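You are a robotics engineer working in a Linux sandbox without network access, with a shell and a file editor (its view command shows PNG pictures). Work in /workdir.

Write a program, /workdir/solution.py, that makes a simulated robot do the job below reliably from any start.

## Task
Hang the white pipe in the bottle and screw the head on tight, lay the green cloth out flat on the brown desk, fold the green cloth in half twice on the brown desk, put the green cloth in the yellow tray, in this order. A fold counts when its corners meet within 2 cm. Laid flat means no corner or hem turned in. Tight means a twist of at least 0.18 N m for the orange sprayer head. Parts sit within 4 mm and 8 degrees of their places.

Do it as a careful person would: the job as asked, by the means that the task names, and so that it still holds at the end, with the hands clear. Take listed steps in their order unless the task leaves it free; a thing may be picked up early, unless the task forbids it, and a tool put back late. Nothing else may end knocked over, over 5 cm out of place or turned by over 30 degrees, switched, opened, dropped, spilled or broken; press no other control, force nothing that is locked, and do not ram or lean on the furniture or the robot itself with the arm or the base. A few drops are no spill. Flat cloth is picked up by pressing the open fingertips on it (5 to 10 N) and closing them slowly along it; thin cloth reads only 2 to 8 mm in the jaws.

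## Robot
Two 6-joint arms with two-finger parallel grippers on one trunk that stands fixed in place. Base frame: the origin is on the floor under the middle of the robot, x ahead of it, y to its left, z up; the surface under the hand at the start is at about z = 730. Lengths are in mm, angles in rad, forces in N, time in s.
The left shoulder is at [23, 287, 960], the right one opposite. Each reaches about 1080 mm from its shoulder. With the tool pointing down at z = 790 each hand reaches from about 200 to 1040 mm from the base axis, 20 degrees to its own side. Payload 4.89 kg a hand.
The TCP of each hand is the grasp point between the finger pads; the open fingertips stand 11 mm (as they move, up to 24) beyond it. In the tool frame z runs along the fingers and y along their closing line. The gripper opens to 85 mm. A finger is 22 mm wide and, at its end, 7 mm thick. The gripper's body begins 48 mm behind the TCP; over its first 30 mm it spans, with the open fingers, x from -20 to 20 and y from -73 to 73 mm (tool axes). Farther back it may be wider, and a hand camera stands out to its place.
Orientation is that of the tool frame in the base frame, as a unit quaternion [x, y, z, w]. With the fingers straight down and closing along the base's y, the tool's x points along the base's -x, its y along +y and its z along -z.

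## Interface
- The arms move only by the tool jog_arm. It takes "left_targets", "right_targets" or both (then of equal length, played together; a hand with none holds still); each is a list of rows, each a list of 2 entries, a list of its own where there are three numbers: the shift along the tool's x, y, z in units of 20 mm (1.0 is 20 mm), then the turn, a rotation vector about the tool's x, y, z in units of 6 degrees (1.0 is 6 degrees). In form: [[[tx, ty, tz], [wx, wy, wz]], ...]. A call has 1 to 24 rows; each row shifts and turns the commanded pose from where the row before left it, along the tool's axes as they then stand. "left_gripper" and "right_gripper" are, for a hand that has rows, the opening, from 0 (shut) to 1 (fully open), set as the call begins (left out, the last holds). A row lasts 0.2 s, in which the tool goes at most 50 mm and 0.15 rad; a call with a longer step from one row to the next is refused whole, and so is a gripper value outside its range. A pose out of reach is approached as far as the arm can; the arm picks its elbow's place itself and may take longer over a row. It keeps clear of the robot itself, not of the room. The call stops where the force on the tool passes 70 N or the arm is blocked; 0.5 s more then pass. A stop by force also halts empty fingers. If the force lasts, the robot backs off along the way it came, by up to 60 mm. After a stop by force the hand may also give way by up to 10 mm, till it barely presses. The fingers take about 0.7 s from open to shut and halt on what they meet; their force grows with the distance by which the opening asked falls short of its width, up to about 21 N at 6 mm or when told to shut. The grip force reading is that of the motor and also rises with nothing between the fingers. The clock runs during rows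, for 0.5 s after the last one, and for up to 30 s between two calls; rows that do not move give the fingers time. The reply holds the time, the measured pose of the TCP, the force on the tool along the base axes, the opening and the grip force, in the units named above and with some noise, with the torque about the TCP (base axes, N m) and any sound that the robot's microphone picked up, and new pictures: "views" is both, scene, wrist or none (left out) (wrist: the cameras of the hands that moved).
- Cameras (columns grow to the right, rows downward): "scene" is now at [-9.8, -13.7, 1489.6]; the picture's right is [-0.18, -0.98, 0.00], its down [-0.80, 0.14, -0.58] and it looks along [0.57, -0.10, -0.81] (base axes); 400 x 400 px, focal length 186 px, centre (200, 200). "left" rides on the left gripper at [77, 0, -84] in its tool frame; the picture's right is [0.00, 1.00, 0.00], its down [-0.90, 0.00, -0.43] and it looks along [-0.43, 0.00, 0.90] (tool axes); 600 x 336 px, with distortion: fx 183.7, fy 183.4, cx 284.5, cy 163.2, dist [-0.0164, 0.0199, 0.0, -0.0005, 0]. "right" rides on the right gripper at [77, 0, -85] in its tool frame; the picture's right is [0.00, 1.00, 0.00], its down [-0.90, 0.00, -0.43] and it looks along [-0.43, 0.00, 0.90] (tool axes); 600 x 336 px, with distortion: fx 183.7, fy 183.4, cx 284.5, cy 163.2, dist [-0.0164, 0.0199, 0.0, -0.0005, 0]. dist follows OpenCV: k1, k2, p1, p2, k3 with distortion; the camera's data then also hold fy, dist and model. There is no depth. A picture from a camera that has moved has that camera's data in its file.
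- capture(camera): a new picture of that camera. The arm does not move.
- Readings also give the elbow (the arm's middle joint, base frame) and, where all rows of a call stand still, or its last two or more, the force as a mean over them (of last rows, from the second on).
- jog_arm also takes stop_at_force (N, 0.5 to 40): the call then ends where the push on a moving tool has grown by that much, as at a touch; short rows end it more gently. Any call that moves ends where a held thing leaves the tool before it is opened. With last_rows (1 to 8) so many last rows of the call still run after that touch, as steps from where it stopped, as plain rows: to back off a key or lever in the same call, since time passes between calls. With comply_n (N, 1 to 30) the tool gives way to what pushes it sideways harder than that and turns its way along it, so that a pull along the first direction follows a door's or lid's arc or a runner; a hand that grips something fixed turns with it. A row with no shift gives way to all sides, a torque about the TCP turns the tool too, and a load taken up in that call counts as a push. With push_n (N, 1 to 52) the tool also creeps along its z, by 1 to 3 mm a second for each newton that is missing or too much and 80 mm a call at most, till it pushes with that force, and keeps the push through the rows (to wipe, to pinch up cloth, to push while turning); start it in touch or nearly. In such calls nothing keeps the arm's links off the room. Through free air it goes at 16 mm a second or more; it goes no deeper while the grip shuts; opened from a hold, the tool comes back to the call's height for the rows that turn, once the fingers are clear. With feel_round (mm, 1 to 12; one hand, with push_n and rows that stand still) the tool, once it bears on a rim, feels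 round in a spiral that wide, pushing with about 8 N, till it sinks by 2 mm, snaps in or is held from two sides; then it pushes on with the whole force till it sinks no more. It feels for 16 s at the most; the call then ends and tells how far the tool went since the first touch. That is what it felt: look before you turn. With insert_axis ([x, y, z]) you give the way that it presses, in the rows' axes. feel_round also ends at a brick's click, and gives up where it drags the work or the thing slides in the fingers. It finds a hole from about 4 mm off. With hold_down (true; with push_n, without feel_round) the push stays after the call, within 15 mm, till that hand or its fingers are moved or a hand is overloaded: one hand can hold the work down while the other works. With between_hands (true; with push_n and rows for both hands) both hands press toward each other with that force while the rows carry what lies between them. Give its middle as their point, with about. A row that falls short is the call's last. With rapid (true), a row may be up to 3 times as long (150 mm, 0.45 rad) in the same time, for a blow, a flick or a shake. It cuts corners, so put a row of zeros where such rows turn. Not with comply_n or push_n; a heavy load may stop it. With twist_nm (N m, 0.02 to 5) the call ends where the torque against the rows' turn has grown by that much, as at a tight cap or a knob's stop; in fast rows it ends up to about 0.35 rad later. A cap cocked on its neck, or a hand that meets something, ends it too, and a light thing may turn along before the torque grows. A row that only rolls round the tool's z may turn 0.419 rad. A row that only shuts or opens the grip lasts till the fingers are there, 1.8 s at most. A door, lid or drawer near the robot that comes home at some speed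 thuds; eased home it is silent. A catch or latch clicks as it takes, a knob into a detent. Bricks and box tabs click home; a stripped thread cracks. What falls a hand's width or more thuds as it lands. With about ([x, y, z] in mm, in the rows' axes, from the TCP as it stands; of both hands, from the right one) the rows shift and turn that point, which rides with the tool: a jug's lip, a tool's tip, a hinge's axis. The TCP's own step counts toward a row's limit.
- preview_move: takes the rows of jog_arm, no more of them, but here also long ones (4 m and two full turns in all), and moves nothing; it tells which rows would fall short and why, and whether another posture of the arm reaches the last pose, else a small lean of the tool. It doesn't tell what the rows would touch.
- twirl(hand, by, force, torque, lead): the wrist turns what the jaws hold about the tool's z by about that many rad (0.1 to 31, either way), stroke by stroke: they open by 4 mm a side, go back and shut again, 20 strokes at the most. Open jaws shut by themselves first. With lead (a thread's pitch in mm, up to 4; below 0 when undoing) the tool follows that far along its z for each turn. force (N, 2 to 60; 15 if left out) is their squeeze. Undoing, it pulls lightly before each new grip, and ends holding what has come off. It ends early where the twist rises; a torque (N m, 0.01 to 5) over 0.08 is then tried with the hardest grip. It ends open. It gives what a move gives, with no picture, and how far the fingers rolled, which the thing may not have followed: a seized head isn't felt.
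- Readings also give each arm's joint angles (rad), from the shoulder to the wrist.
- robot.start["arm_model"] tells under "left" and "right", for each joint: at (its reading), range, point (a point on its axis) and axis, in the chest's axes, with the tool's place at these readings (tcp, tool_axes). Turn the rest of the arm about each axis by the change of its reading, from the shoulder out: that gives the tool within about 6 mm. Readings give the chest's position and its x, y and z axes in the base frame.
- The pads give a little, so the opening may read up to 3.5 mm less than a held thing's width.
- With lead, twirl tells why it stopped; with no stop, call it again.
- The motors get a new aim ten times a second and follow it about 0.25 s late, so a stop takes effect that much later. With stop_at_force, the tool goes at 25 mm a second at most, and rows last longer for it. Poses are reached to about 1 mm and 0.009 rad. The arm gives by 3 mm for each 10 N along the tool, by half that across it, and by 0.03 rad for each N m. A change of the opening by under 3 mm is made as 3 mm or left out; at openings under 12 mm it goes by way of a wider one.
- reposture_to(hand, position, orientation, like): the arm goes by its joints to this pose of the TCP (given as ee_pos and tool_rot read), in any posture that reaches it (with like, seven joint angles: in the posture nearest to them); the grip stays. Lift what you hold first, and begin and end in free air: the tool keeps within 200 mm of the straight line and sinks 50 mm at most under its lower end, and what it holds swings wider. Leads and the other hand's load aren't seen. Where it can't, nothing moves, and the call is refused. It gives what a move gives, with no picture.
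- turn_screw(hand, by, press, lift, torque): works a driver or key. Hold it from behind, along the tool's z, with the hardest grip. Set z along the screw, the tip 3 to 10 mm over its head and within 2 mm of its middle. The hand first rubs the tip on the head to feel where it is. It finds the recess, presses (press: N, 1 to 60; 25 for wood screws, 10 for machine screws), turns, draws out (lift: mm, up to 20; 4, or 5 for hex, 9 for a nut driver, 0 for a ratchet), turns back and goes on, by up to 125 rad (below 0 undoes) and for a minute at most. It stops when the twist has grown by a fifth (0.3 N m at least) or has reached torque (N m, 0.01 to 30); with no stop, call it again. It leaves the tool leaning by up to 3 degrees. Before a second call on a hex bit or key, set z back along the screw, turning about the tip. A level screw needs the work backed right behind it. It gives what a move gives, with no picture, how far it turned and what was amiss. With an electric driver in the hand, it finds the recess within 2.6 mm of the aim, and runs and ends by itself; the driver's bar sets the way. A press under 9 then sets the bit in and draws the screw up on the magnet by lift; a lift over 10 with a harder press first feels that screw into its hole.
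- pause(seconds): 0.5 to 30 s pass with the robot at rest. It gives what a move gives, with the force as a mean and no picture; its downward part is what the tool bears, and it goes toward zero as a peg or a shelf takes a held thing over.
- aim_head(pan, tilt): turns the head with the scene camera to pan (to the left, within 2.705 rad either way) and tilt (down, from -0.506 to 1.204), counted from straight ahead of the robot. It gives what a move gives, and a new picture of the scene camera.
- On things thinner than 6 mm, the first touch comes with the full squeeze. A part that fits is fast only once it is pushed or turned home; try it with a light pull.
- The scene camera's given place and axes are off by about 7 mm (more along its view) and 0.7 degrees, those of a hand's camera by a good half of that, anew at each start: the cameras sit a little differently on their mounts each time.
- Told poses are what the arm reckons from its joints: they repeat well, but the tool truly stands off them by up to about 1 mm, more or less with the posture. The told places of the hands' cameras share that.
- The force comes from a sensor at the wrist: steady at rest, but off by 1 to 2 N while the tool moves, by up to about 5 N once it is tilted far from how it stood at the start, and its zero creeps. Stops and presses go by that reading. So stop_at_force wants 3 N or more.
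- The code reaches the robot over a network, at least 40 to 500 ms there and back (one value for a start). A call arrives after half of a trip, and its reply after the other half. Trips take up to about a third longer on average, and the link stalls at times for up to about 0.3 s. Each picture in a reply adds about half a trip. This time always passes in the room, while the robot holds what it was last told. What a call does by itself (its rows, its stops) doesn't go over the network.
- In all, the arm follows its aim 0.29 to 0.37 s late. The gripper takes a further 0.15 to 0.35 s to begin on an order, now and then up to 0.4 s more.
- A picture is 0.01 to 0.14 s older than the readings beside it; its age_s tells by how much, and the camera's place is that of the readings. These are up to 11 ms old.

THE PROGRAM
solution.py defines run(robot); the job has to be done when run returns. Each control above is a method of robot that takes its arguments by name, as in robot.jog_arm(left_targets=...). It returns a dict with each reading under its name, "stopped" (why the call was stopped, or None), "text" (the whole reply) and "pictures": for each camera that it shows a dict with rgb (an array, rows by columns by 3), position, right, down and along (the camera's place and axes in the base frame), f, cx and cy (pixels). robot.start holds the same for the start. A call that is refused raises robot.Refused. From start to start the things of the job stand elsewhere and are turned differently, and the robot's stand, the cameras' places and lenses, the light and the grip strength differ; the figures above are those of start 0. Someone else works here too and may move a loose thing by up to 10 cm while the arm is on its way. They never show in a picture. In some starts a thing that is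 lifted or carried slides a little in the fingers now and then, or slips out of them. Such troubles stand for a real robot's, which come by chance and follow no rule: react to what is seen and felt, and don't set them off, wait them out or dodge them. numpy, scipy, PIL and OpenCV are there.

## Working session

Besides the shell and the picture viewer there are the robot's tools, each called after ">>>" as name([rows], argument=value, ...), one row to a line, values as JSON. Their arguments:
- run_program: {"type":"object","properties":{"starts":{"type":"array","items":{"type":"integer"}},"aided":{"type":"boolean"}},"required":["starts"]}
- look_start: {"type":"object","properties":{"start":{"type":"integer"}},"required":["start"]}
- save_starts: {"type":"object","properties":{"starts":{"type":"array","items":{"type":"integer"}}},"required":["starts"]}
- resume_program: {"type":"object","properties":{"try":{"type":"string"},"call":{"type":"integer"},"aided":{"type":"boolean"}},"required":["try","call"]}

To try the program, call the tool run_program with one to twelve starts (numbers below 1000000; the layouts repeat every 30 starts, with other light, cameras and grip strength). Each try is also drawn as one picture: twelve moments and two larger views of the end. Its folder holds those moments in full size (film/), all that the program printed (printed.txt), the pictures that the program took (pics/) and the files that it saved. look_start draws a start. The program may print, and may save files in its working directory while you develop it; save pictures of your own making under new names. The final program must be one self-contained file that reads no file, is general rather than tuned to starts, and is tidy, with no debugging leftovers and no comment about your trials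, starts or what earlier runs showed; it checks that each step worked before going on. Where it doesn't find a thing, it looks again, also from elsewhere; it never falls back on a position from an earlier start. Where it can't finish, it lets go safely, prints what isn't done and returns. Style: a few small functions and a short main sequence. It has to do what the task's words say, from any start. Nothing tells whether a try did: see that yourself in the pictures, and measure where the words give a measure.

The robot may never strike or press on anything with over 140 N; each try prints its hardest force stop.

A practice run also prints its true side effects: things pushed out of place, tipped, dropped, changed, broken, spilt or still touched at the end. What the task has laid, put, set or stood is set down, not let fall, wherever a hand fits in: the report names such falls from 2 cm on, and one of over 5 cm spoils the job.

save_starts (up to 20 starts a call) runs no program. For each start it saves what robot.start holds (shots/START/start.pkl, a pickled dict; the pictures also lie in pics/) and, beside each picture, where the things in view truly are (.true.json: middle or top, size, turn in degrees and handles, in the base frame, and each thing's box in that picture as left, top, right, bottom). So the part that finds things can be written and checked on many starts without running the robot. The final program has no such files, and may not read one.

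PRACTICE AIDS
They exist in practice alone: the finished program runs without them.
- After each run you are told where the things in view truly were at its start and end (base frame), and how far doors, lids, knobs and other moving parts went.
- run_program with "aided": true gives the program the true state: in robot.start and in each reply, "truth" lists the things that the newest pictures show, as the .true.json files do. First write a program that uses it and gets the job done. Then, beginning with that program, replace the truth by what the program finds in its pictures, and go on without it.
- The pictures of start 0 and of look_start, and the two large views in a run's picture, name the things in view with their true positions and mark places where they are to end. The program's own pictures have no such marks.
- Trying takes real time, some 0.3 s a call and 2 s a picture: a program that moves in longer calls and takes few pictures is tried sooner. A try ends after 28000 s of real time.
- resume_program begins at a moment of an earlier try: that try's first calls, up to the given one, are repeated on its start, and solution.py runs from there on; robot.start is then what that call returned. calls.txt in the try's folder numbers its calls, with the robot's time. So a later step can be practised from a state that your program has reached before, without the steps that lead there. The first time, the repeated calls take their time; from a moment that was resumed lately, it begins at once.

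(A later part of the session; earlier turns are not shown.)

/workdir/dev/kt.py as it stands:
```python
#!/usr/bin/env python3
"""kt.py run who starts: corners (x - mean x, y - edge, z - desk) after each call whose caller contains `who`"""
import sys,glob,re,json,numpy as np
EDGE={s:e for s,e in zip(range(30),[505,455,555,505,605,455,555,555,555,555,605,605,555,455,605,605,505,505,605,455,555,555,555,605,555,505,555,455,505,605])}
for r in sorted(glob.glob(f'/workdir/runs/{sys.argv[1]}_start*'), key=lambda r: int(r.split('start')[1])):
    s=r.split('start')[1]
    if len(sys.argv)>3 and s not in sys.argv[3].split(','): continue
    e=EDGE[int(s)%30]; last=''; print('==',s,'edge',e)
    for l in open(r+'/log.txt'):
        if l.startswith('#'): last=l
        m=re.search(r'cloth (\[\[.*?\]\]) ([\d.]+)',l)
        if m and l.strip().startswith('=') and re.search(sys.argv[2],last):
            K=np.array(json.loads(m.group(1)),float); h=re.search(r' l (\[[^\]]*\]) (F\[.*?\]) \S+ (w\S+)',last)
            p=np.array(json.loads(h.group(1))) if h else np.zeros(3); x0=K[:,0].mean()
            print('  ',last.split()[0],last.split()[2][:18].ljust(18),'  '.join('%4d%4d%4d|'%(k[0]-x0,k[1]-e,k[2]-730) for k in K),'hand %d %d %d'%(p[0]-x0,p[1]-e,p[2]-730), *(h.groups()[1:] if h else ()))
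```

```bash
cd /workdir/dev; cat f/c_bottle.py
```

```text
# ---- The tray

ABOVE = NECK + 100
STUB, BODY, LIP, BOTTLE = 10.8, 18.0, 14.5, 53.0


def fly(rig, p, R, grip=None):
    """Takes the right hand to a pose over the tray without touching the bottle."""
    if rig.place("right")[2] < ABOVE - 5:
        rig.go("right", at(rig.place("right"), ABOVE))
    rig.travel({"right": [(at(p, max(p[2], ABOVE)), R), (p, R)]}, grip=grip)
    rig.go("right", p, R)


def sightings(rig, find, around, least):
    """Whatever `find` makes out near a point, from one viewpoint after another."""
    for offset in 2 * [(-40, 0), (-150, 70), (50, -70), (40, 130), (-130, -70), (110, 30)]:
        eye = at(np.clip(around[:2] + offset, [300, -320], [720, 300]), DESK + 360)
        fly(rig, *camera_pose(eye, np.pi, 0.25), grip=85)
        thing = find(rig.look("right"), around)
        tell(rig, find, thing)  #dbg
        if thing.fit > least:
            yield thing
    raise Trouble("could not get at the " + find.__name__.split("_")[1])


class Tray:
    """The tray, the bottle's neck in it, and the place where the tray belongs."""

    def __init__(self, rig):
        ahead = at(640 * X, DESK)
        patch = yellow_patch(Plan(View(rig.robot.start["pictures"]["scene"]), ahead, 560, RIM, 5.0))
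        _, self.place, self.heading = next(sightings(rig, find_tray, patch.mean(0) if len(patch) else ahead, 0.6))
        self.neck = next(sightings(rig, find_bottle, self.place, 0.75)).place
        self.rig, self.home = rig, self.place

    def look(self, slid=0.0):
        """Finds the tray anew; where someone else has moved it to is where it belongs."""
        _, place, heading = next(sightings(self.rig, find_tray, self.place + slid, 0.6))
        if np.linalg.norm(slid) < 10 and dist(place, self.place) > 35:
            self.home = self.home + place - self.place
        spin = wrap(2 * (heading - self.heading)) / 2
        self.neck = place + turn(UP * spin) @ (self.neck - self.place)
        self.place, self.heading = place, heading

    def rim_grasp(self, by):
        """A place to take the rim that is clear of the bottle and in easy reach all the way."""
        def ease(grasp):
            p, R = grasp
            parts = np.array([[0, 40, -60], [0, -40, -60], [60, 0, -85]]) @ R.T
            clearance = min(dist(at(p + part, DESK), self.neck) for part in parts)
            in_reach = reachable("right", p, R) and reachable("right", p + by, R)
            return min(clearance, 150) + 0.2 * p[1] - 0.1 * p[0] + 999 * in_reach

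        sides = [(way(self.heading + k * np.pi / 2), TRAY[k % 2] / 2 - 5) for k in range(4)]
        return max(((at(self.place + half * out + s * normal(out), RIM + 7), tool_down(bearing(out) + side))
                    for out, half in sides for s in (-40, 0, 40) for side in (np.pi / 2, -np.pi / 2)), key=ease)

    def slide(self, goal=None):
        """Slides the tray by its rim to a goal, or back to where it belongs."""
        rig = self.rig
        for _ in range(6):
            by = at(self.home if goal is None else goal, DESK) - self.place
            if np.linalg.norm(by) < 20:
                return
            p, R = self.rim_grasp(by)
            fly(rig, p + 45 * UP, R, 44)
            if rig.go("right", p, R, step=8, stop_at_force=5) and abs(rig.grip("right", 0, 3) - LIP) < 4:
                rig.go("right", p + by, R, step=10)
            log('! rim', rig.width('right'), by[:2].round())  #dbg
            slid = at(rig.place("right") - p, 0)
            rig.let_go(["right"], 40)
            self.look(slid)
        raise Trouble("the tray would not slide")


# ---- The bottle

POINTING = -2.9


def holds(rig, width):
    return abs(rig.width("right") - width) < 2.5


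def look_down(rig, neck, R):
    """The bottle as the right camera sees it from straight above its last known place."""
    fly(rig, at(neck - R @ CAMERA_AT, ABOVE), R)
    bottle = find_bottle(rig.look("right"), neck)  #dbg
    tell(rig, find_bottle, bottle); return bottle  #dbg
    return find_bottle(rig.look("right"), neck)


def find_neck(rig, neck):
    """The bottle's axis, as the mean of looks from two opposite sides."""
    seen = []
    for heading in 4 * [1.0, 1.0 + np.pi]:
        bottle = look_down(rig, neck, tool_down(heading))
        seen = seen[-1:] + [bottle.place] if bottle.fit > 0.75 and dist(bottle.place, neck) < 15 else []
        if len(seen) == 2 and dist(*seen) < 10:
            return np.mean(seen, 0)
        neck = bottle.place if bottle.fit > 0.6 else neck
    raise Trouble("lost sight of the bottle")


def check_neck(rig, neck, R):
    """The bottle's axis, found anew if it has been moved."""
    return neck if dist(look_down(rig, neck, R).place, neck) < 6 else find_neck(rig, neck)


def pipe_grasp(pipe):
    out = way(pipe.heading)
    R = tool_down(pipe.heading, 0.2 * out)
    p = at(pipe.place + 15.6 * out - 13 * R[:, 2], FLOOR + 27.5)
    return p, rolled("right", p, R, -2.95, 2.95)


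def head_grasp(head):
    p = at(head.place, FLOOR + 57)
    return p, min((tool_down(head.heading + a) for a in (0, np.pi)), key=lambda R: abs(posture("right", p, R).roll))


def pick(rig, find, least, grasp, width, around):
    """Picks up the pipe or the head; tells how it lay and where the hand took it."""
    for thing in sightings(rig, find, around, least):
        p, R = grasp(thing)
        fly(rig, p - 80 * R[:, 2], R, 60)
        close = find(rig.look("right"), thing.place)
        tell(rig, find, close)  #dbg
        unmoved = dist(close.place, thing.place) < 9 and abs(wrap(close.heading - thing.heading)) < 0.2
        if not (unmoved if close.fit > least - 0.1 else thing.fit > 0.9):
            continue
        rig.settle("right", p - 40 * R[:, 2], R, width + 20)
        rig.go("right", p, R, step=5, stop_at_force=4)
        if dist(rig.place("right"), p) < 5 and abs(rig.grip("right", 0, 3) - width) < 2.5:
            rig.go("right", at(p, ABOVE), step=30)
            if holds(rig, width):
                return thing, p, R
        log('! missed', rig.width('right'))  #dbg
        rig.grip("right", width + 20)


def put_back(rig, p, R, width):
    """Sets what the hand may still hold down where it was taken."""
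    if rig.width("right") > 3:
        fly(rig, p + 40 * UP, R)
        rig.go("right", p, R, step=4, stop_at_force=4)
        rig.grip("right", width + 20)


def stand_up(rig, neck, top, down):
    """Holds the pipe upright over the neck, as the left camera confirms; tells the hand's rotation, or None."""
    leaning = tool_down(POINTING, -1.3 * way(POINTING))
    rig.go("right", at(neck, NECK + 190), tool_down(POINTING))
    for _ in range(3):
        R = turn(np.cross(leaning @ down, -UP)) @ leaning
        rig.settle("right", at(neck, NECK + 172) - R @ top, R)
        view = rig.look_from("left", at(neck + 280 * Y, 1150), np.pi / 2, 0.95)
        seen = pipe_direction(view, *rig.pose("right"), top, down)
        if seen is None or dist(seen, down) < 0.022:
            break
        down = seen
    rig.park("left")
    return None if seen is None else R


def lower_pipe(rig, neck, top, R):
    """Lowers the pipe into the bottle and lets go if its flange comes to rest on the neck; tells whether it did."""
    seated = (rig.go("right", at(neck, NECK + 42) - R @ top, R, step=5, stop_at_force=3)
              and not rig.go("right", at(neck, NECK + 6) - R @ top, R, step=2, stop_at_force=4)
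              and (rig.place("right") + R @ top)[2] < NECK + 27)
    log('! seat', (rig.place("right") + R @ top)[2] - NECK, seated)  #dbg
    if seated:
        rig.grip("right", 35)
    rig.go("right", at(rig.place("right"), NECK + (100 if seated else 190)), step=15)
    return seated


def hang_pipe(rig, tray):
    for _ in range(5):
        tray.neck = find_neck(rig, tray.neck)
        pipe, p, R = pick(rig, find_pipe, 0.72, pipe_grasp, STUB, tray.place)
        top = R.T @ (at(pipe.place + 12 * way(pipe.heading), FLOOR + 12.5) - p) * [1, 0, 1]
        down = unit(R.T @ (-way(pipe.heading) - 0.07 * UP) * [1, 0, 1])
        tray.neck = check_neck(rig, tray.neck, tool_down(POINTING))
        upright = stand_up(rig, tray.neck, top, down) if holds(rig, STUB) else None
        if upright is not None and lower_pipe(rig, tray.neck, top, upright):
            return
        put_back(rig, p, R, STUB)
    raise Trouble("the pipe would not go into the bottle")


def hold_bottle(rig, neck):
    toward = way(bearing(neck - BASE["left"]) - 0.15)
    R = tool_down(bearing(-toward), -toward)
    p = at(neck, FLOOR + 84) - 8 * R[:, 2]
    rig.go("left", p - 130 * R[:, 2] + 40 * UP, R, grip=85)
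    rig.settle("left", p - 70 * R[:, 2], R)
    rig.go("left", p, R, step=8, stop_at_force=6)
    return abs(rig.grip("left", 0, 3) - BOTTLE) < 4


def leave_bottle(rig):
    if rig.place("left")[2] < ABOVE:
        rig.grip("left", 85)
        rig.withdraw("left", 120)
        rig.park("left")


def head_height(rig):
    return rig.place("right")[2] - NECK


def set_head_on(rig, neck, R):
    """Lowers the held head onto the neck and steadies the bottle; tells whether the head reached the thread."""
    rig.settle("right", at(neck, NECK + 88), R)
    touched = not rig.go("right", at(neck, NECK + 42), R, step=4, stop_at_force=5)
    log('! touch', head_height(rig))  #dbg
    if not (touched and holds(rig, BODY) and head_height(rig) < 65 and hold_bottle(rig, neck)):
        return False
    for _ in range(3):
        if head_height(rig) < 55.7:
            return head_height(rig) > 47
        sank = not rig.jog({"right": [STILL] * 3}, push_n=12, feel_round=5)
        log('! felt', head_height(rig), sank)  #dbg
        rig.go("right", at(neck, rig.place("right")[2] - 1))
        if sank:
            return head_height(rig) < 57
    return False


def twist(rig, angle, **options):
    n = int(np.ceil(angle / 0.2))
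    return rig.jog({"right": [[[0, 0, 0], [0, 0, np.degrees(angle / n) / 6]]] * n + [STILL] * 2}, push_n=8, **options)


def regrip(rig):
    """Takes the head again half a turn back."""
    rig.shift(["right"], 2 * UP)
    rig.grip("right", 50)
    p, R = rig.pose("right")
    rig.travel({"right": [(p + 40 * UP, R @ turn(-UP * a)) for a in (0, np.pi / 2, np.pi)]})
    rig.settle("right", at(p, NECK + 68), R @ turn(-UP * np.pi))
    rig.go("right", at(p, NECK + 49), step=5, stop_at_force=5)
    rig.grip("right", 0, 3)


def tighten(rig):
    """Turns the head until the twist rises, then in small steps until it is firm; tells whether it got there."""
    rig.jog({"right": [STILL] * 3}, push_n=12)
    idle, careful = rig.now["right_torque"][2], 0
    for _ in range(45):
        room = 2.92 - posture("right", *rig.pose("right")).roll
        if room < 0.1:
            regrip(rig)
        elif careful:
            twist(rig, 0.04)
            careful -= 1
            log('! T', rig.now["right_torque"][2] - idle)  #dbg
            if rig.now["right_torque"][2] - idle > 0.3:
                return True
        elif not twist(rig, min(room, 4.2), twist_nm=0.15):
            careful = 10
    return False


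def head_top(rig, neck):
    """How high the head's top stands over the neck, by touch."""
    rig.go("right", at(neck, NECK + 90), grip=0)
    rig.go("right", at(neck, NECK + 60), step=3, stop_at_force=4)
    height = head_height(rig) - FINGERTIP
    rig.go("right", at(neck, ABOVE))
    log('! top', height)  #dbg
    return height


def screw_head(rig, tray):
    for _ in range(6):
        tray.neck = find_neck(rig, tray.neck)
        _, p, R = pick(rig, find_head, 0.62, head_grasp, BODY, tray.place)
        wound = rolled("right", at(tray.neck, ABOVE), tool_down(np.pi), -2.85, -2.85)
        tray.neck = check_neck(rig, tray.neck, wound)
        if set_head_on(rig, tray.neck, wound):
            break
        rig.go("right", at(rig.place("right"), ABOVE + 10))
        leave_bottle(rig)
        put_back(rig, p, R, BODY)
    else:
        raise Trouble("the head would not go onto the neck")
    tight = tighten(rig)
    neck = at(rig.place("right"), DESK)
    rig.shift(["right"], 2 * UP)
    rig.let_go(["right"])
    down = head_top(rig, neck) < 51
    leave_bottle(rig)
    tray.look()
    tray.neck = neck
    if not (tight and down):
        raise Trouble("the head did not come tight")
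```

```bash
cd /workdir/tmp; ls /workdir; ls /workdir/tries 2>/dev/null | tail -20; cat s.py; cat v.py; cat kt.py; python3 s.py 050 f
```

```text
__pycache__
dev
pics
runs
shots
solution.py
start0
tmpcat: s.py: No such file or directory
cat: v.py: No such file or directory
cat: kt.py: No such file or directory
python3.13: can't open file '/workdir/tmp/s.py': [Errno 2] No such file or directory
```

```bash
cd /workdir/dev; ls; ls /workdir/runs | tail -8; cat s.py; cat v.py; cat kt.py; python3 s.py 050 f
```

```text
arc.py
base.py
bottle.py
bottle_old.py
chain.py
cl.py
cloth.py
cloth_old.py
core.py
cv.py
dbg.py
e1.py
e10.py
e11.py
e12.py
e13.py
e14.py
e15.py
e16.py
e17.py
e18.py
e19.py
e2.py
e20.py
e21.py
e22.py
e23.py
e24.py
e25.py
e26.py
e27.py
e28.py
e29.py
e3.py
e30.py
e31.py
e32.py
e33.py
e34.py
e35.py
e36.py
e37.py
e38.py
e4.py
e5.py
e6.py
e7.py
e8.py
e9.py
ends.py
f
flat.py
flib.py
fold.py
hist.py
kin_test.py
kt.py
last.sh
lg.sh
mix.py
mk.sh
mkf.sh
mock.py
mont.py
ortho.py
parts.py
pics.sh
pre.py
raw.py
rep.py
rv.py
s.py
see.py
seq.py
sh.py
sheet.py
sq.sh
t_a.py
t_b.py
t_c.py
t_c2.py
t_cal.py
t_cal2.py
t_cal3.py
t_d.py
t_e.py
t_e2.py
t_f.py
t_first.py
t_flat.py
t_g.py
t_h.py
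t_h2.py
t_hv.py
t_k.py
t_p.py
t_pil.py
t_r.py
t_s.py
t_u.py
t_v.py
tell.py
tlib.py
top.py
v.py
zc.py
050_start226
050_start227
050_start228
050_start229
050_start230
050_start231
050_start232
050_start233
#!/usr/bin/env python3
"""s.py run [b|c|a] [starts]: the '!' lines per start (b: bottle part, c: cloth part, f: from the flat cloth on)"""
import sys,glob,re
mode = sys.argv[2] if len(sys.argv) > 2 else 'a'
for r in sorted(glob.glob(f'/workdir/runs/{sys.argv[1]}_start*'), key=lambda r: int(r.split('start')[1])):
    if len(sys.argv) > 3 and r.split('start')[1] not in sys.argv[3].split(','): continue
    out=[]; n=''
    for l in open(r+'/log.txt'):
        if l.startswith('#'): n=l.split()[0]
        if 'left the tool' in l: out.append('SLIP'+n)
        if 'out of reach' in l or 'short' in l: out.append('REACH'+n)
        if 'blocked' in l or 'its limit' in l: out.append('HIT'+n)
        if 'would meet' in l: out.append('MEET'+n)
        if 'thud' in l: out.append('THUD'+n)
        if l.startswith('!'):
            t=l[1:].strip()
            out.append(t+n if t.split()[0] in ('|','AGAIN','TROUBLE','missed','/') else t)
    s=' '.join(out).replace('.00','')
    if mode=='b': s=re.split(r' /[# ]',s)[0]
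    if mode=='c': s=re.split(r' /[# ]',s)[-1] if re.search(r' /[# ]',s) else ''
    if mode=='f': s=' '.join(re.findall(r'\|.*?(?:AGAIN.*?#\d+|$)',s))
    print(r.split('start')[1]+':',s)
#!/usr/bin/env python3
"""v.py run cols who starts|- [x0 x1 y0 y1 scale] (env N = at most so many per start): raw crops of captures whose caller starts so"""
exec(open('/workdir/dev/flib.py').read())
run, cols, key = sys.argv[1], int(sys.argv[2]), sys.argv[3]; ims = []
starts = sys.argv[4].split(',') if sys.argv[4] != '-' else sorted((r.split('start')[1] for r in glob.glob(f'/workdir/runs/{run}_start*')), key=int)
x0, x1, y0, y1, sc = [float(a) for a in sys.argv[5:10]] if len(sys.argv) > 5 else (116, 452, 0, 336, 1)
for s in starts:
    row = []
    for f in sorted(glob.glob(f'/workdir/runs/{run}_start{s}/c*.pkl'), key=lambda f: int(f.split('/c')[-1][:-4])):
        d = pickle.load(open(f, 'rb')); n = f.split('/c')[-1][:-4]
        if key != '-' and not d['who'].startswith(tuple(key.split(','))) and str(int(n)) not in key.split(','): continue
        im = np.asarray(d['pic']['rgb']).astype(np.float32); im = np.clip(im * 115 / max(np.median(im), 30), 0, 255).astype(np.uint8)
        im = cv2.resize(im[int(y0):int(y1), int(x0):int(x1)], None, fx=sc, fy=sc, interpolation=cv2.INTER_CUBIC)
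        cv2.putText(im, s + '/' + n, (2, 12), 0, .4, (255, 255, 255)); row.append(im)
    N = int(os.environ.get('N', 99)); ims += row[:N] if N > 0 else row[N:]
tile(ims, cols)
#!/usr/bin/env python3
"""kt.py run who starts: corners (x - mean x, y - edge, z - desk) after each call whose caller contains `who`"""
import sys,glob,re,json,numpy as np
EDGE={s:e for s,e in zip(range(30),[505,455,555,505,605,455,555,555,555,555,605,605,555,455,605,605,505,505,605,455,555,555,555,605,555,505,555,455,505,605])}
for r in sorted(glob.glob(f'/workdir/runs/{sys.argv[1]}_start*'), key=lambda r: int(r.split('start')[1])):
    s=r.split('start')[1]
    if len(sys.argv)>3 and s not in sys.argv[3].split(','): continue
    e=EDGE[int(s)%30]; last=''; print('==',s,'edge',e)
    for l in open(r+'/log.txt'):
        if l.startswith('#'): last=l
        m=re.search(r'cloth (\[\[.*?\]\]) ([\d.]+)',l)
        if m and l.strip().startswith('=') and re.search(sys.argv[2],last):
            K=np.array(json.loads(m.group(1)),float); h=re.search(r' l (\[[^\]]*\]) (F\[.*?\]) \S+ (w\S+)',last)
            p=np.array(json.loads(h.group(1))) if h else np.zeros(3); x0=K[:,0].mean()
            print('  ',last.split()[0],last.split()[2][:18].ljust(18),'  '.join('%4d%4d%4d|'%(k[0]-x0,k[1]-e,k[2]-730) for k in K),'hand %d %d %d'%(p[0]-x0,p[1]-e,p[2]-730), *(h.groups()[1:] if h else ()))
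222: |#208 p2.9,2.9 S282 F0 8/11 F1 11/13 [138x310 g11] over16 17/-6 14/7 err -2,-6 -2,-3 w2.3 bite16 arc max25 2/-4/11 -2/-3/1 -2/0/26 2/7/14 t31 F2 max15 2/-3/8 -3/-2/1 0/1/16 2/4/8 t19 P max11 1/-2/7 -4/-1/1 0/1/12 3/2/7 t15 [138x127 g7] 87:0/0 83:130/0 K3/0 t48/10 t95/1 rim 14 [-53.0, 221.0] t51/10 t93/1 moved max11 t15 over-294 h-3.10 -5,1 run14 moved max16 t15 over27 h1.10 3,0 w4.0 slant-0.06 air max4 t447 down max4 t45 T max14 1/-1/11 -7/-2/14 3/6/7 3/-3/10 t35 in -94,43,5 -98,-73,1 42,-82,3 36,73,1 t50/10 t91/1 rim 14 [97.0, -312.0] t92/1 END max14 t35 t648
223: |#206 p2.5,2.9 S282 F0 4/5 F1 3/15 [138x312 g17] over20 12/-12 21/0 err 0,4 0,0 w2.5 bite18 arc max33 2/-8/2 0/-4/1 -8/6/30 6/6/21 t33 F2 max13 -1/-6/3 -2/-2/1 0/5/9 5/2/8 t15 P max13 -1/-6/3 -2/-2/1 0/5/9 4/2/8 t15 [139x128 g11] 86:-4/3 82:127/-1 K1/5 t52/9 t58/9 t-19/23 t99/1 rim 14.10 [-52.0, 215.0] t54/9 t53/11 t-66/33 t96/0 moved max13 t15 over-290 h3.14 2,3 run20 moved max32 t14 over27 h1.12 0,-1 w4.8 slant-0.02 air max37 t453 down max36 t51 T max44 0/5/18 -19/-18/27 8/8/5 11/5/8 t27 in -94,56,1 -75,-93,11 45,-87,4 42,70,5 t50/10 t65/9 rim 14.10 [199.0, -405.0] t97/1 END max44 t26 t764
224: |#234 p2.8,2.4 S282 F0 7/8 F1 7/8 [138x313 g9] over20 21/-9 21/-4 err 0,-1 -2,0 w2.8 bite19 arc max24 1/-4/8 0/-1/1 -3/6/24 1/0/18 t32 F2 max11 0/-2/8 0/0/1 0/3/12 1/-1/11 t16 P max10 0/-1/8 0/0/1 -1/2/11 2/0/10 t15 [140x126 g6] 89:0/1 82:129/-1 K1/-1 t98/1 rim 14.40 [12.0, 213.0] t68/7 moved max10 t15 over-290 h3.12 -3,2 run15 moved max18 t15 over27 h1.07 4,-1 w4.3 slant0 air max6 t451 down max6 t45 T max17 0/0/11 -7/2/18 4/0/5 3/-1/8 t24 in -100,50,1 -82,-91,2 51,-75,4 33,81,7 t69/7 rim 14.40 [238.0, -199.0] t71/6 END max17 t23 t740
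225: |#552 p2.8,2.8 S282 F0 17/37 F1 17/41 [140x310 g22] over12 24/-21 -2/11 err -8,0 0,-5 w2.8 bite18 arc max52 5/10/37 -17/22/5 13/-19/1 -2/-14/1 t48 F2 max51 12/13/29 -19/21/5 12/-19/1 -4/-14/1 t48 P max49 12/13/23 -19/19/4 12/-18/1 -5/-14/1 t48 [153x138 g14] 66:2/135 65:117/-6 K-1/-3 t90/5 rim 14 [13.0, 216.0] t71/9 moved max49 t48 over-295 h-3.05 -12,-2 run0 moved max48 t47 over18 h1.17 2,9 run0 moved max48 t47 over16 h1.16 0,8 run3 moved max48 t47 over16 h1.16 0,8 run3 moved max48 t47 over16 h1.16 0,8 run3 AGAIN the folded cloth would not slide#633
226: |#204 p2.4,2.8 S282 F0 2/7 F1 7/13 [138x314 g20] over20 15/-13 23/-2 err 3,2 0,-1 w2.8 bite16 arc max28 -6/-7/7 -4/-6/1 2/8/24 8/5/18 t34 F2 max17 -8/-3/6 -6/-1/1 6/4/10 8/0/9 t20 P max17 -8/-2/6 -6/-1/1 6/4/9 8/0/7 t20 [139x126 g7] 88:-11/3 82:118/-3 K-8/0 t65/8 rim 14 [-10.0, 206.0] t67/7 moved max17 t20 over-302 h-3.14 -1,-4 run29 moved max19 t20 over27 h1.06 -3,1 w4.0 slant0 air max16 t445 down max17 t46 T max22 -5/7/8 -9/5/10 6/-8/5 9/-5/6 t39 in -87,60,2 -65,-66,1 46,-77,2 47,81,3 t58/9 t87/3 rim 14 [75.0, -247.0] t92/1 END max22 t39 t661
227: |#225 p2.9,2.3 S282 F0 2/13 F1 3/13 [138x312 g9] over14 18/1 15/2 err 2,-1 -3,-1 w2.3 bite12 arc max15 -2/-5/12 -3/-1/1 1/4/14 4/2/13 t29 F2 max10 -1/-4/9 -3/0/1 1/3/9 4/1/7 t17 P max10 -1/-4/9 -3/0/1 1/3/9 4/1/7 t17 [142x130 g10] 85:-1/5 82:128/2 K2/4 t10/19 t91/1 rim 14 [-45.0, 219.0] t16/18 t89/0 moved max10 t17 over-297 h3.14 0,2 run23 moved max13 t16 over25 h1.11 1,-1 w4.4 slant0 air max6 t447 down max5 t45 T max17 -3/1/10 -7/-4/16 5/3/7 5/0/9 t29 in -93,55,16 -87,-92,1 47,-83,3 44,69,5 t14/19 t88/1 rim 14 [272.0, -373.0] t92/1 END max15 t29 t719
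228: |#314 p2.8,2.4 S282 F0 8/16 F1 8/20 [140x312 g13] over14 15/-8 8/11 err -5,-5 -2,-5 w2.4 bite12 arc max16 1/-8/3 -4/-3/2 0/4/13 2/6/4 t23 F2 max13 1/-6/2 -4/-2/1 1/4/9 2/3/3 t15 P max11 1/-5/2 -4/-1/1 0/4/7 3/3/3 t15 [142x128 g8] 84:1/6 82:131/4 K3/0 t87/2 rim 14 [-60.0, 213.0] t88/4 moved max11 t15 over-297 h-3.11 -7,0 run15 moved max12 t14 over17 h1.09 1,-4 run10 moved max19 t14 over25 h1.08 0,-3 w4.9 slant0 air max24 t452 down max24 t51 T max31 -4/4/12 -8/-14/22 5/8/5 7/2/15 t30 in 52,68,1 -80,62,11 -79,-71,1 42,-87,1 t88/4 rim 14 [243.0, -108.0] t90/3 END max29 t30 t976
229: |#215 p2.4,2.4 S282 F0 5/8 F1 5/12 [140x312 g13] over16 16/-10 17/-1 err -1,-1 1,-1 w2.4 bite14 arc max20 1/-5/3 -2/-2/1 -2/6/20 3/1/17 t27 F2 max13 1/-3/3 -3/0/1 -1/5/12 3/-1/13 t14 P max11 0/-2/2 -3/0/1 0/5/10 3/-1/10 t14 [139x127 g8] 87:0/0 84:128/-3 K0/-3 t93/4 rim 14 [-62.0, 217.0] t91/3 moved max11 t14 over-296 h-3.14 -2,0 run21 moved max22 t14 over29 h1.11 2,3 w4.4 slant0 air max22 t449 down max22 t49 T max33 -5/3/15 1/-20/24 2/7/5 2/9/9 t33 in 51,68,3 -87,60,12 -94,-58,1 29,-86,5 t91/4 rim 14 [123.0, -234.0] t93/4 END max34 t32 t612
230: |#198 p2.4,2.4 S282 F0 2/5 F1 2/4 [139x310 g13] over20 20/-3 20/0 err 0,0 -3,3 w2.7 bite19 arc max18 0/-6/3 0/-4/1 -2/8/13 2/1/14 t35 F2 max10 0/-3/3 0/0/1 -1/5/8 2/-1/7 t16 P max10 0/-3/3 0/0/1 -1/5/8 2/-1/7 t16 [137x128 g10] 88:-1/3 83:129/-3 K2/4 t81/3 rim 14.10 [-62.0, 212.0] t80/4 moved max10 t16 over-288 h3.14 0,5 run17 moved max17 t16 over26 h1.05 -1,-4 w3.9 slant-0.24 air max192 t454 down max132 t77 T max159 29/6/29 -111/-32/31 40/13/12 42/11/23 t76 in -61,81,42 -95,-39,0 26,-95,18 23,44,25 t83/4 rim 14.10 [115.0, -358.0] t93/1 END max158 t76 t598
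231: |#233 p2.8,2.8 S282 F0 7/9 F1 7/8 [139x311 g8] over12 22/1 16/1 err 0,-6 -1,-2 w2.5 bite13 arc max18 0/-4/6 -6/-1/1 2/5/16 3/0/15 t31 F2 max10 0/-1/3 -6/1/1 3/1/7 3/-1/5 t16 P max10 0/-1/3 -6/1/1 3/1/7 3/-1/5 t16 [138x125 g6] 87:-4/0 83:127/0 K0/0 t70/4 rim 14 [11.0, 214.0] t84/2 moved max10 t16 over-298 h-3.14 0,0 run25 moved max13 t17 over29 h1.07 2,-1 w4.5 slant0 air max8 t450 down max8 t48 T max21 -3/2/10 -6/9/14 6/-6/6 2/-5/8 t27 in -90,60,15 -84,-94,3 51,-86,1 46,70,1 t73/4 rim 14 [212.0, -317.0] t96/4 END max21 t26 t738
232: |#198 p2.8,2.8 S282 F0 2/5 F1 4/8 [138x310 g17] over18 18/-10 20/-2 err 5,0 0,0 w11.6 AGAIN the strip's end did not come between the jaws#218
233: |#201 p2.9,2.9 S282 F0 3/4 F1 4/6 [136x308 g16] over16 21/-7 20/-1 err 1,-3 0,0 w2.4 bite19 arc max28 0/-5/7 -1/-4/1 -2/5/28 2/5/21 t33 F2 max8 -1/-2/5 -2/-1/1 1/2/7 1/0/6 t14 P max8 -1/-2/5 -2/-1/1 1/2/7 1/0/6 t14 [138x128 g7] 89:-5/1 83:124/-4 K-1/0 t90/4 rim 14.10 [13.0, 213.0] t89/3 moved max8 t14 over-293 h3.14 0,1 run21 moved max14 t14 over29 h1.11 2,-1 w4.5 slant0 air max14 t449 down max14 t50 T max29 0/-3/10 13/9/22 -6/-3/5 -5/-1/7 t30 in -83,-78,15 50,-83,1 42,73,1 -94,59,1 t90/1 rim 14.10 [131.0, -146.0] t95/2 END max29 t29 t644
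```

```bash
cd /workdir/dev; python3 kt.py 050 'corners_over|clamp<put|put_in_tray' 222,223,224,226,227,228,229,230,231,233 | cut -c1-150
```

```text
== 222 edge 555
   #262 shove<corners_over   -2 -70   7|     3 -71   1|     0 -73  13|    -2 -75   8| hand 92 -208 12 F[0, -1, 2] w80.5
   #263 shove<corners_over    0  32   5|     3  26  -5|     0  28  11|    -3  27   6| hand 6 -137 12 F[-1, -1, 0] w80.5
   #264 shove<corners_over    0  32   5|     3  26  -5|     0  27  11|    -3  27   6| hand 2 -144 15 F[0, 1, -1] w79.9
   #272 grip<clamp<put_in_    0  30  14|     3  25  11|     0  26  15|    -4  26  14| hand 2 26 13 F[4, -3, 1] w4.0
   #273 put_in_tray<put_aw    0-127 402|     2-125 399|     1-128 400|    -3-129 400| hand 2 -126 401 F[0, 0, -1] w4.0
   #274 put_in_tray<put_aw   -1-594 447|    -1-595 445|     1-594 446|     1-597 446| hand 0 -593 446 F[0, 1, -1] w4.0
   #275 put_in_tray<put_aw   -1-677 447|     0-679 445|     0-677 446|     1-680 446| hand 0 -677 446 F[0, 1, -1] w4.0
   #277 put_in_tray<put_aw   -1-704 199|    -1-706 197|     1-704 198|     1-707 198| hand 0 -704 198 F[0, 0, -1] w4.0
   #278 put_in_tray<put_aw   -1-608  45|    -1-610  44|     0-608  43|     1-611  44| hand 0 -607 44 F[0, 0, -1] w4.0
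   #279 unclamp<put_in_tra    0-605  46|    -3-607  44|     1-602  44|     1-608  45| hand -4 -608 53 F[0, 0, -1] w23.9
   #280 withdraw<unclamp<p    1-595  11|    -7-596  14|     3-588   7|     3-597  10| hand -3 -594 118 F[0, 0, -1] w23.9
== 223 edge 455
   #272 shove<corners_over    1 -56   3|     3 -60   1|     1 -67   9|    -5 -64   8| hand 87 -201 12 F[1, -2, 2] w80.4
   #273 shove<corners_over    3  32 -18|     3  20 -24|    -1  30   7|    -5  35   0| hand 10 -131 12 F[-1, -2, 4] w80.4
   #274 shove<corners_over    3  32 -17|     3  21 -24|    -1  29   7|    -5  35   0| hand 6 -137 15 F[0, 0, 0] w80.0
   #275 shove<corners_over    3  32 -17|     3  20 -24|    -1  29   7|    -5  35   0| hand 6 -138 75 F[0, 0, 0] w80.0
   #281 clamp<put_in_tray<    6  20 -17|     4  17 -24|    -3  29  10|    -7  35   9| hand -2 27 13 F[-1, -1, 0] w54.3
   #282 grip<clamp<put_in_    7  16   8|     6   0   2|    -6  28  16|    -8  33  16| hand -4 26 13 F[-1, -2, 3] w4.8
   #283 put_in_tray<put_aw    5-122 387|     0-123 372|    -2-127 403|    -3-125 409| hand 0 -124 402 F[0, -1, 0] w4.4
   #284 put_in_tray<put_aw   -4-571 431|     0-577 416|     3-576 447|     1-578 453| hand 1 -576 446 F[0, 0, 0] w4.4
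   #286 put_in_tray<put_aw   -4-599 183|    -1-607 168|     3-604 199|     2-606 205| hand 2 -605 198 F[0, 0, 0] w4.4
   #287 put_in_tray<put_aw   -5-506  30|    -5-516  17|     5-509  44|     5-510  51| hand 4 -509 44 F[0, 0, 2] w4.4
   #288 unclamp<put_in_tra   -4-502  49|   -14-521  34|     9-504  47|    10-504  52| hand 2 -509 53 F[1, -1, 0] w24.3
   #289 withdraw<unclamp<p    0-489  18|   -19-512  27|     8-486   5|    11-489   8| hand 0 -495 119 F[1, -1, 0] w24.3
== 224 edge 605
   #282 shove<corners_over    0 -55   8|     0 -58   1|     1 -60  11|    -1 -56  11| hand 81 -201 12 F[1, -2, 2] w80.8
   #283 shove<corners_over    0  32   1|     0  26  -9|     0  26   9|     0  32   9| hand 4 -136 12 F[0, -3, 3] w80.8
   #284 shove<corners_over    0  32   1|     0  27  -8|     0  26  10|     0  31   9| hand 0 -142 15 F[0, 0, 0] w80.4
   #292 grip<clamp<put_in_    0  30  15|     0  23  12|     0  26  16|     0  30  16| hand 4 27 13 F[-3, 0, -2] w4.3
   #293 put_in_tray<put_aw    1-126 405|    -1-126 399|     0-129 401|     0-128 405| hand 4 -126 402 F[1, 0, -1] w4.3
   #294 put_in_tray<put_aw    1-600 450|    -2-602 445|     1-603 446|     0-602 450| hand 2 -600 447 F[0, 0, 0] w4.3
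   #295 put_in_tray<put_aw    0-642 451|    -1-645 446|     0-645 448|     0-644 451| hand 1 -642 448 F[0, 0, 0] w4.3
   #296 left                  0-642 451|    -1-645 446|     1-645 448|     0-644 451| hand -433 -605 -730
   #297 put_in_tray<put_aw    1-613 200|    -2-615 195|     1-616 196|     0-615 200| hand 1 -612 197 F[0, 0, -1] w4.3
   #298 put_in_tray<put_aw    1-714  45|    -2-716  41|     0-717  41|     0-716  45| hand 1 -713 42 F[-1, -1, 0] w4.3
   #299 unclamp<put_in_tra    0-717  45|    -5-717  43|     2-719  41|     2-718  45| hand -3 -713 51 F[-1, 0, -1] w24.4
   #300 withdraw<unclamp<p    0-728  11|    -7-725  18|     4-727   5|     3-729   8| hand -2 -727 117 F[-1, -1, -1] w24.4
== 226 edge 505
   #252 shove<corners_over    8 -69   6|     6 -70   1|    -6 -76   9|    -7 -71   8| hand 75 -214 12 F[0, -3, 5] w80.4
   #253 shove<corners_over    9  25   1|     6  24  -5|    -8  25   8|    -7  31   7| hand -3 -135 13 F[0, 0, 0] w80.4
   #254 shove<corners_over    8  25   1|     6  24  -5|    -7  25   8|    -6  30   6| hand -7 -143 16 F[0, -1, 1] w80.0
   #262 grip<clamp<put_in_    8  23  12|     7  22  11|    -8  24  15|    -7  29  14| hand -3 27 13 F[1, 0, 6] w4.0
   #263 put_in_tray<put_aw    7-127 392|     5-127 394|    -6-133 398|    -5-130 403| hand -2 -130 400 F[0, 0, 0] w4.0
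   #264 put_in_tray<put_aw   -1-586 435|    -1-591 437|     2-601 441|     0-599 445| hand 1 -598 443 F[0, 0, 0] w4.0
   #265 left                  0-586 435|    -1-591 437|     2-601 441|     0-599 445| hand -437 -505 -730
   #266 put_in_tray<put_aw   -1-589 190|    -1-594 192|     2-604 196|     0-602 201| hand 1 -601 198 F[0, 0, 0] w4.0
   #267 put_in_tray<put_aw   -3-566  36|    -2-571  38|     2-581  41|     2-579  46| hand 2 -577 43 F[0, 1, 0] w4.0
   #268 unclamp<put_in_tra   -2-563  38|    -3-565  39|     3-578  42|     3-574  48| hand -3 -577 52 F[0, 1, -1] w24.0
   #269 withdraw<unclamp<p   -5-563   8|    -9-565  10|     6-579   5|     9-576   6| hand 5 -575 117 F[0, 1, -1] w24.0
== 227 edge 505
   #279 shove<corners_over    2 -61   9|     4 -66   1|    -2 -68   9|    -4 -67   7| hand 80 -207 12 F[0, 0, 1] w80.3
   #280 shove<corners_over    3  32   6|     3  25  -6|    -2  27   6|    -4  29   4| hand 4 -134 13 F[0, 0, 1] w80.3
   #281 shove<corners_over    3  32   6|     3  25  -6|    -2  27   6|    -3  29   4| hand 0 -141 15 F[1, 0, 0] w80.3
   #289 grip<clamp<put_in_    4  31  13|     3  24  11|    -2  26  15|    -4  28  14| hand 0 28 13 F[-1, 1, 6] w4.4
   #290 put_in_tray<put_aw    4-123 400|     1-123 397|    -2-128 400|    -3-127 401| hand 0 -124 400 F[0, 0, 0] w3.9
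   #291 put_in_tray<put_aw   -1-601 446|    -1-604 442|     1-605 445|     1-606 447| hand 0 -603 446 F[-1, 0, 0] w3.9
   #292 put_in_tray<put_aw   -2-622 445|    -1-625 442|     1-625 445|     1-627 447| hand 0 -624 446 F[0, 0, 0] w3.9
   #293 left                 -2-622 446|    -1-625 442|     1-625 445|     1-627 447| hand -451 -505 -730
   #294 put_in_tray<put_aw   -1-646 197|    -1-649 194|     2-649 197|     1-650 199| hand 0 -648 198 F[0, 0, 0] w3.9
   #295 put_in_tray<put_aw   -2-560  44|    -2-563  42|     2-563  43|     2-564  45| hand 1 -561 44 F[-1, 0, 2] w3.9
   #296 unclamp<put_in_tra   -1-556  47|    -4-562  46|     2-559  47|     2-561  48| hand -5 -561 53 F[0, 0, 1] w23.9
   #297 withdraw<unclamp<p   -3-547  10|    -7-553  16|     5-545   7|     5-549   9| hand -4 -550 119 F[-1, 0, 0] w23.9
== 228 edge 605
   #362 shove<corners_over   -1 -71   2|     4 -75   1|     0 -81   8|    -2 -80   3| hand 89 -214 13 F[0, -1, 0] w80.5
   #363 shove<corners_over    1  25  -3|     5  19  -3|    -1  17   6|    -4  19   0| hand 3 -144 13 F[-1, -1, 1] w80.5
   #364 shove<corners_over    1  25  -3|     5  19  -3|    -1  17   6|    -4  19   0| hand 0 -151 16 F[-1, 0, 0] w80.5
   #365 shove<corners_over    1  25  -3|     5  19  -3|    -2  17   6|    -4  19   0| hand 0 -150 76 F[0, -1, 0] w80.5
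   #370 shove<corners_over    1  34  -6|     5  22 -14|    -2  26   3|    -4  27  -3| hand -2 -134 13 F[-2, -1, 2] w80.5
   #371 shove<corners_over    1  34  -6|     5  22 -14|    -2  26   3|    -4  27  -3| hand -6 -141 16 F[0, -1, 0] w80.5
   #379 grip<clamp<put_in_    0  33  15|     9  16   8|    -3  26  16|    -6  28  16| hand -1 23 14 F[2, -1, 4] w4.9
   #380 put_in_tray<put_aw    1-127 409|     5-126 390|    -2-131 403|    -5-131 406| hand -1 -130 401 F[-1, -1, 0] w4.5
   #381 put_in_tray<put_aw   -2-610 451|    -5-613 432|     2-601 446|     4-600 448| hand 0 -605 444 F[0, -1, 0] w4.5
   #382 put_in_tray<put_aw   -4-736 452|    -9-736 433|     6-733 446|     8-734 449| hand 0 -734 445 F[-1, 0, 1] w4.5
   #384 put_in_tray<put_aw   -4-787 205|    -9-788 186|     6-784 198|     8-785 201| hand 1 -786 198 F[-1, -1, 1] w4.5
   #385 put_in_tray<put_aw   -4-608  51|    -9-615  32|     6-607  44|     8-607  47| hand 0 -609 44 F[0, -1, 3] w4.5
   #386 unclamp<put_in_tra   -5-603  54|    -8-613  44|     5-598  48|     7-602  50| hand 2 -608 52 F[0, 0, 0] w24.5
   #387 withdraw<unclamp<p   -4-576  12|    -8-594  22|     5-572   5|     7-578  15| hand -2 -584 117 F[0, -1, 0] w24.5
== 229 edge 455
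   #263 shove<corners_over   -1 -63   2|     3 -66   1|     1 -71  10|    -3 -64  10| hand 81 -206 12 F[1, -1, 1] w80.4
   #264 shove<corners_over    0  27 -10|     3  22 -13|    -1  23   7|    -2  32   7| hand 4 -134 12 F[-1, -2, 4] w80.4
   #265 shove<corners_over    0  27 -10|     3  22 -13|    -1  23   7|    -2  32   7| hand 1 -141 15 F[0, 0, 1] w80.4
   #273 grip<clamp<put_in_   -1  29  14|     6  11   6|    -2  23  14|    -3  30  15| hand 2 26 13 F[6, -5, -2] w4.4
   #274 put_in_tray<put_aw    0-127 406|     1-126 384|    -1-130 399|     0-128 406| hand 2 -126 401 F[0, -1, 0] w4.4
   #275 put_in_tray<put_aw   -1-566 450|    -3-568 428|     2-561 443|     2-563 450| hand -3 -566 445 F[0, 0, 0] w4.4
   #276 left                 -1-566 449|    -3-568 428|     2-561 442|     2-563 449| hand -557 -455 -730
   #277 put_in_tray<put_aw   -1-609 203|    -3-612 182|     3-604 196|     2-606 203| hand -3 -609 198 F[0, 0, 0] w4.4
   #278 put_in_tray<put_aw   -2-453  49|    -1-461  30|     3-450  42|     1-450  49| hand -3 -454 44 F[3, -2, 0] w4.4
   #279 unclamp<put_in_tra   -4-448  52|     2-463  39|     1-443  46|     0-443  51| hand 0 -454 53 F[2, -1, -1] w24.4
   #280 withdraw<unclamp<p   -5-427  15|     1-451  24|     2-423   5|     2-421   9| hand -9 -433 118 F[2, -1, -1] w24.4
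== 230 edge 555
   #246 shove<corners_over    0 -50   3|     0 -53   1|     1 -58   8|    -2 -52   7| hand 82 -198 12 F[0, 0, 0] w80.4
   #247 shove<corners_over    1  33 -20|     0  30 -19|     0  32  -3|    -1  39  -6| hand 4 -129 12 F[-2, -2, 2] w80.4
   #248 shove<corners_over    1  33 -20|     0  30 -19|     0  32  -3|    -1  39  -6| hand 0 -136 15 F[-1, 0, 0] w80.4
   #255 clamp<put_in_tray<    3  20 -20|     0  19 -27|    -1  33   4|    -2  40   2| hand -3 29 13 F[0, 1, 0] w54.3
   #256 grip<clamp<put_in_    7  15   7|     0   9 -18|    -2  32  16|    -3  39  16| hand -4 29 13 F[0, 0, 3] w3.9
   #257 put_in_tray<put_aw    5-123 384|    -7-103 377|     0-127 403|     2-125 409| hand -2 -126 401 F[-1, 0, -1] w3.6
   #258 put_in_tray<put_aw    0-604 428|    -4-581 264|     2-606 447|     1-607 454| hand 3 -609 445 F[-1, 0, 0] w3.6
   #259 put_in_tray<put_aw    1-670 429|   -10-650 264|     4-671 448|     4-673 454| hand 6 -675 445 F[-1, 0, 0] w3.6
   #260 left                  0-671 429|    -7-647 264|     4-672 447|     3-674 454| hand -454 -555 -730
   #261 put_in_tray<put_aw    9-697 181|   -33-670  36|    12-698 200|    12-700 207| hand 13 -701 198 F[-1, 0, 0] w3.6
   #262 put_in_tray<put_aw   24-602  29|   -92-632  31|    32-599  45|    34-600  52| hand 33 -603 44 F[-1, -1, 0] w3.6
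   #263 unclamp<put_in_tra   20-604  46|   -96-632  31|    36-599  45|    38-602  51| hand 29 -603 52 F[-1, -1, 0] w23.7
   #264 withdraw<unclamp<p   29-593  29|  -111-632  31|    40-586  12|    42-588  23| hand 35 -589 118 F[-1, 0, 0] w23.7
== 231 edge 555
   #281 shove<corners_over    0 -62   3|     5 -65   1|    -2 -65   7|    -2 -62   5| hand 76 -211 12 F[0, -2, 3] w80.5
   #282 shove<corners_over    1  30  -2|     4  25  -5|    -3  30   5|    -2  33   3| hand -1 -136 12 F[-1, -2, 3] w80.5
   #291 grip<clamp<put_in_    0  28  14|     4  23  11|    -3  29  16|    -2  31  16| hand 1 25 13 F[0, -2, 2] w4.5
   #292 put_in_tray<put_aw    0-129 402|     2-127 398|    -1-131 405|     0-130 406| hand 0 -129 401 F[0, 0, 0] w4.0
   #293 put_in_tray<put_aw    0-582 447|     1-581 442|     0-586 449|     0-584 450| hand 0 -583 445 F[0, 0, 1] w4.0
   #295 put_in_tray<put_aw    0-541 199|     0-540 195|     0-545 201|     0-544 203| hand 0 -542 198 F[0, 0, 0] w4.0
   #296 put_in_tray<put_aw    0-674  45|     0-671  42|     0-678  46|     0-677  48| hand 0 -674 44 F[-1, 0, 2] w4.0
   #297 unclamp<put_in_tra    0-679  47|    -1-676  44|     1-684  50|     0-683  50| hand -4 -674 52 F[0, 0, 0] w24.0
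   #298 withdraw<unclamp<p   -3-696  10|    -6-689  14|     6-704   6|     2-703   8| hand -4 -693 118 F[0, 0, -1] w24.0
== 233 edge 605
   #249 shove<corners_over    1 -61   5|     2 -63   1|    -1 -66   7|    -2 -64   6| hand 82 -206 12 F[1, -1, 1] w80.3
   #250 shove<corners_over    1  32  -2|     2  27 -11|    -1  28   2|    -1  30   0| hand 4 -136 12 F[-1, -3, 4] w80.8
   #251 shove<corners_over    1  32  -3|     2  27 -12|    -2  29   1|    -2  31   0| hand 0 -142 15 F[1, -1, 0] w80.3
   #259 grip<clamp<put_in_    1  30  14|     5  17   9|    -3  28  16|    -3  30  16| hand 3 25 13 F[3, -3, 6] w4.5
   #260 put_in_tray<put_aw    2-127 405|     1-126 391|    -2-131 404|    -1-129 405| hand 2 -128 399 F[0, -1, -1] w4.5
   #261 put_in_tray<put_aw    2-600 449|     3-599 435|    -3-597 447|    -2-597 448| hand 0 -600 443 F[0, 0, 0] w4.5
   #263 put_in_tray<put_aw    2-563 203|     3-561 189|    -3-560 201|    -2-559 202| hand 1 -562 197 F[1, -1, 0] w4.5
   #264 put_in_tray<put_aw    1-691  50|     5-686  37|    -3-687  47|    -3-687  48| hand 1 -688 43 F[1, 0, 1] w4.5
   #265 unclamp<put_in_tra    0-694  51|    10-682  42|    -6-692  48|    -4-691  49| hand 3 -689 52 F[1, 0, 0] w24.3
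   #266 withdraw<unclamp<p    0-713  10|    13-700  22|    -6-713   5|    -5-711   7| hand 2 -705 118 F[1, 0, 0] w24.3
```

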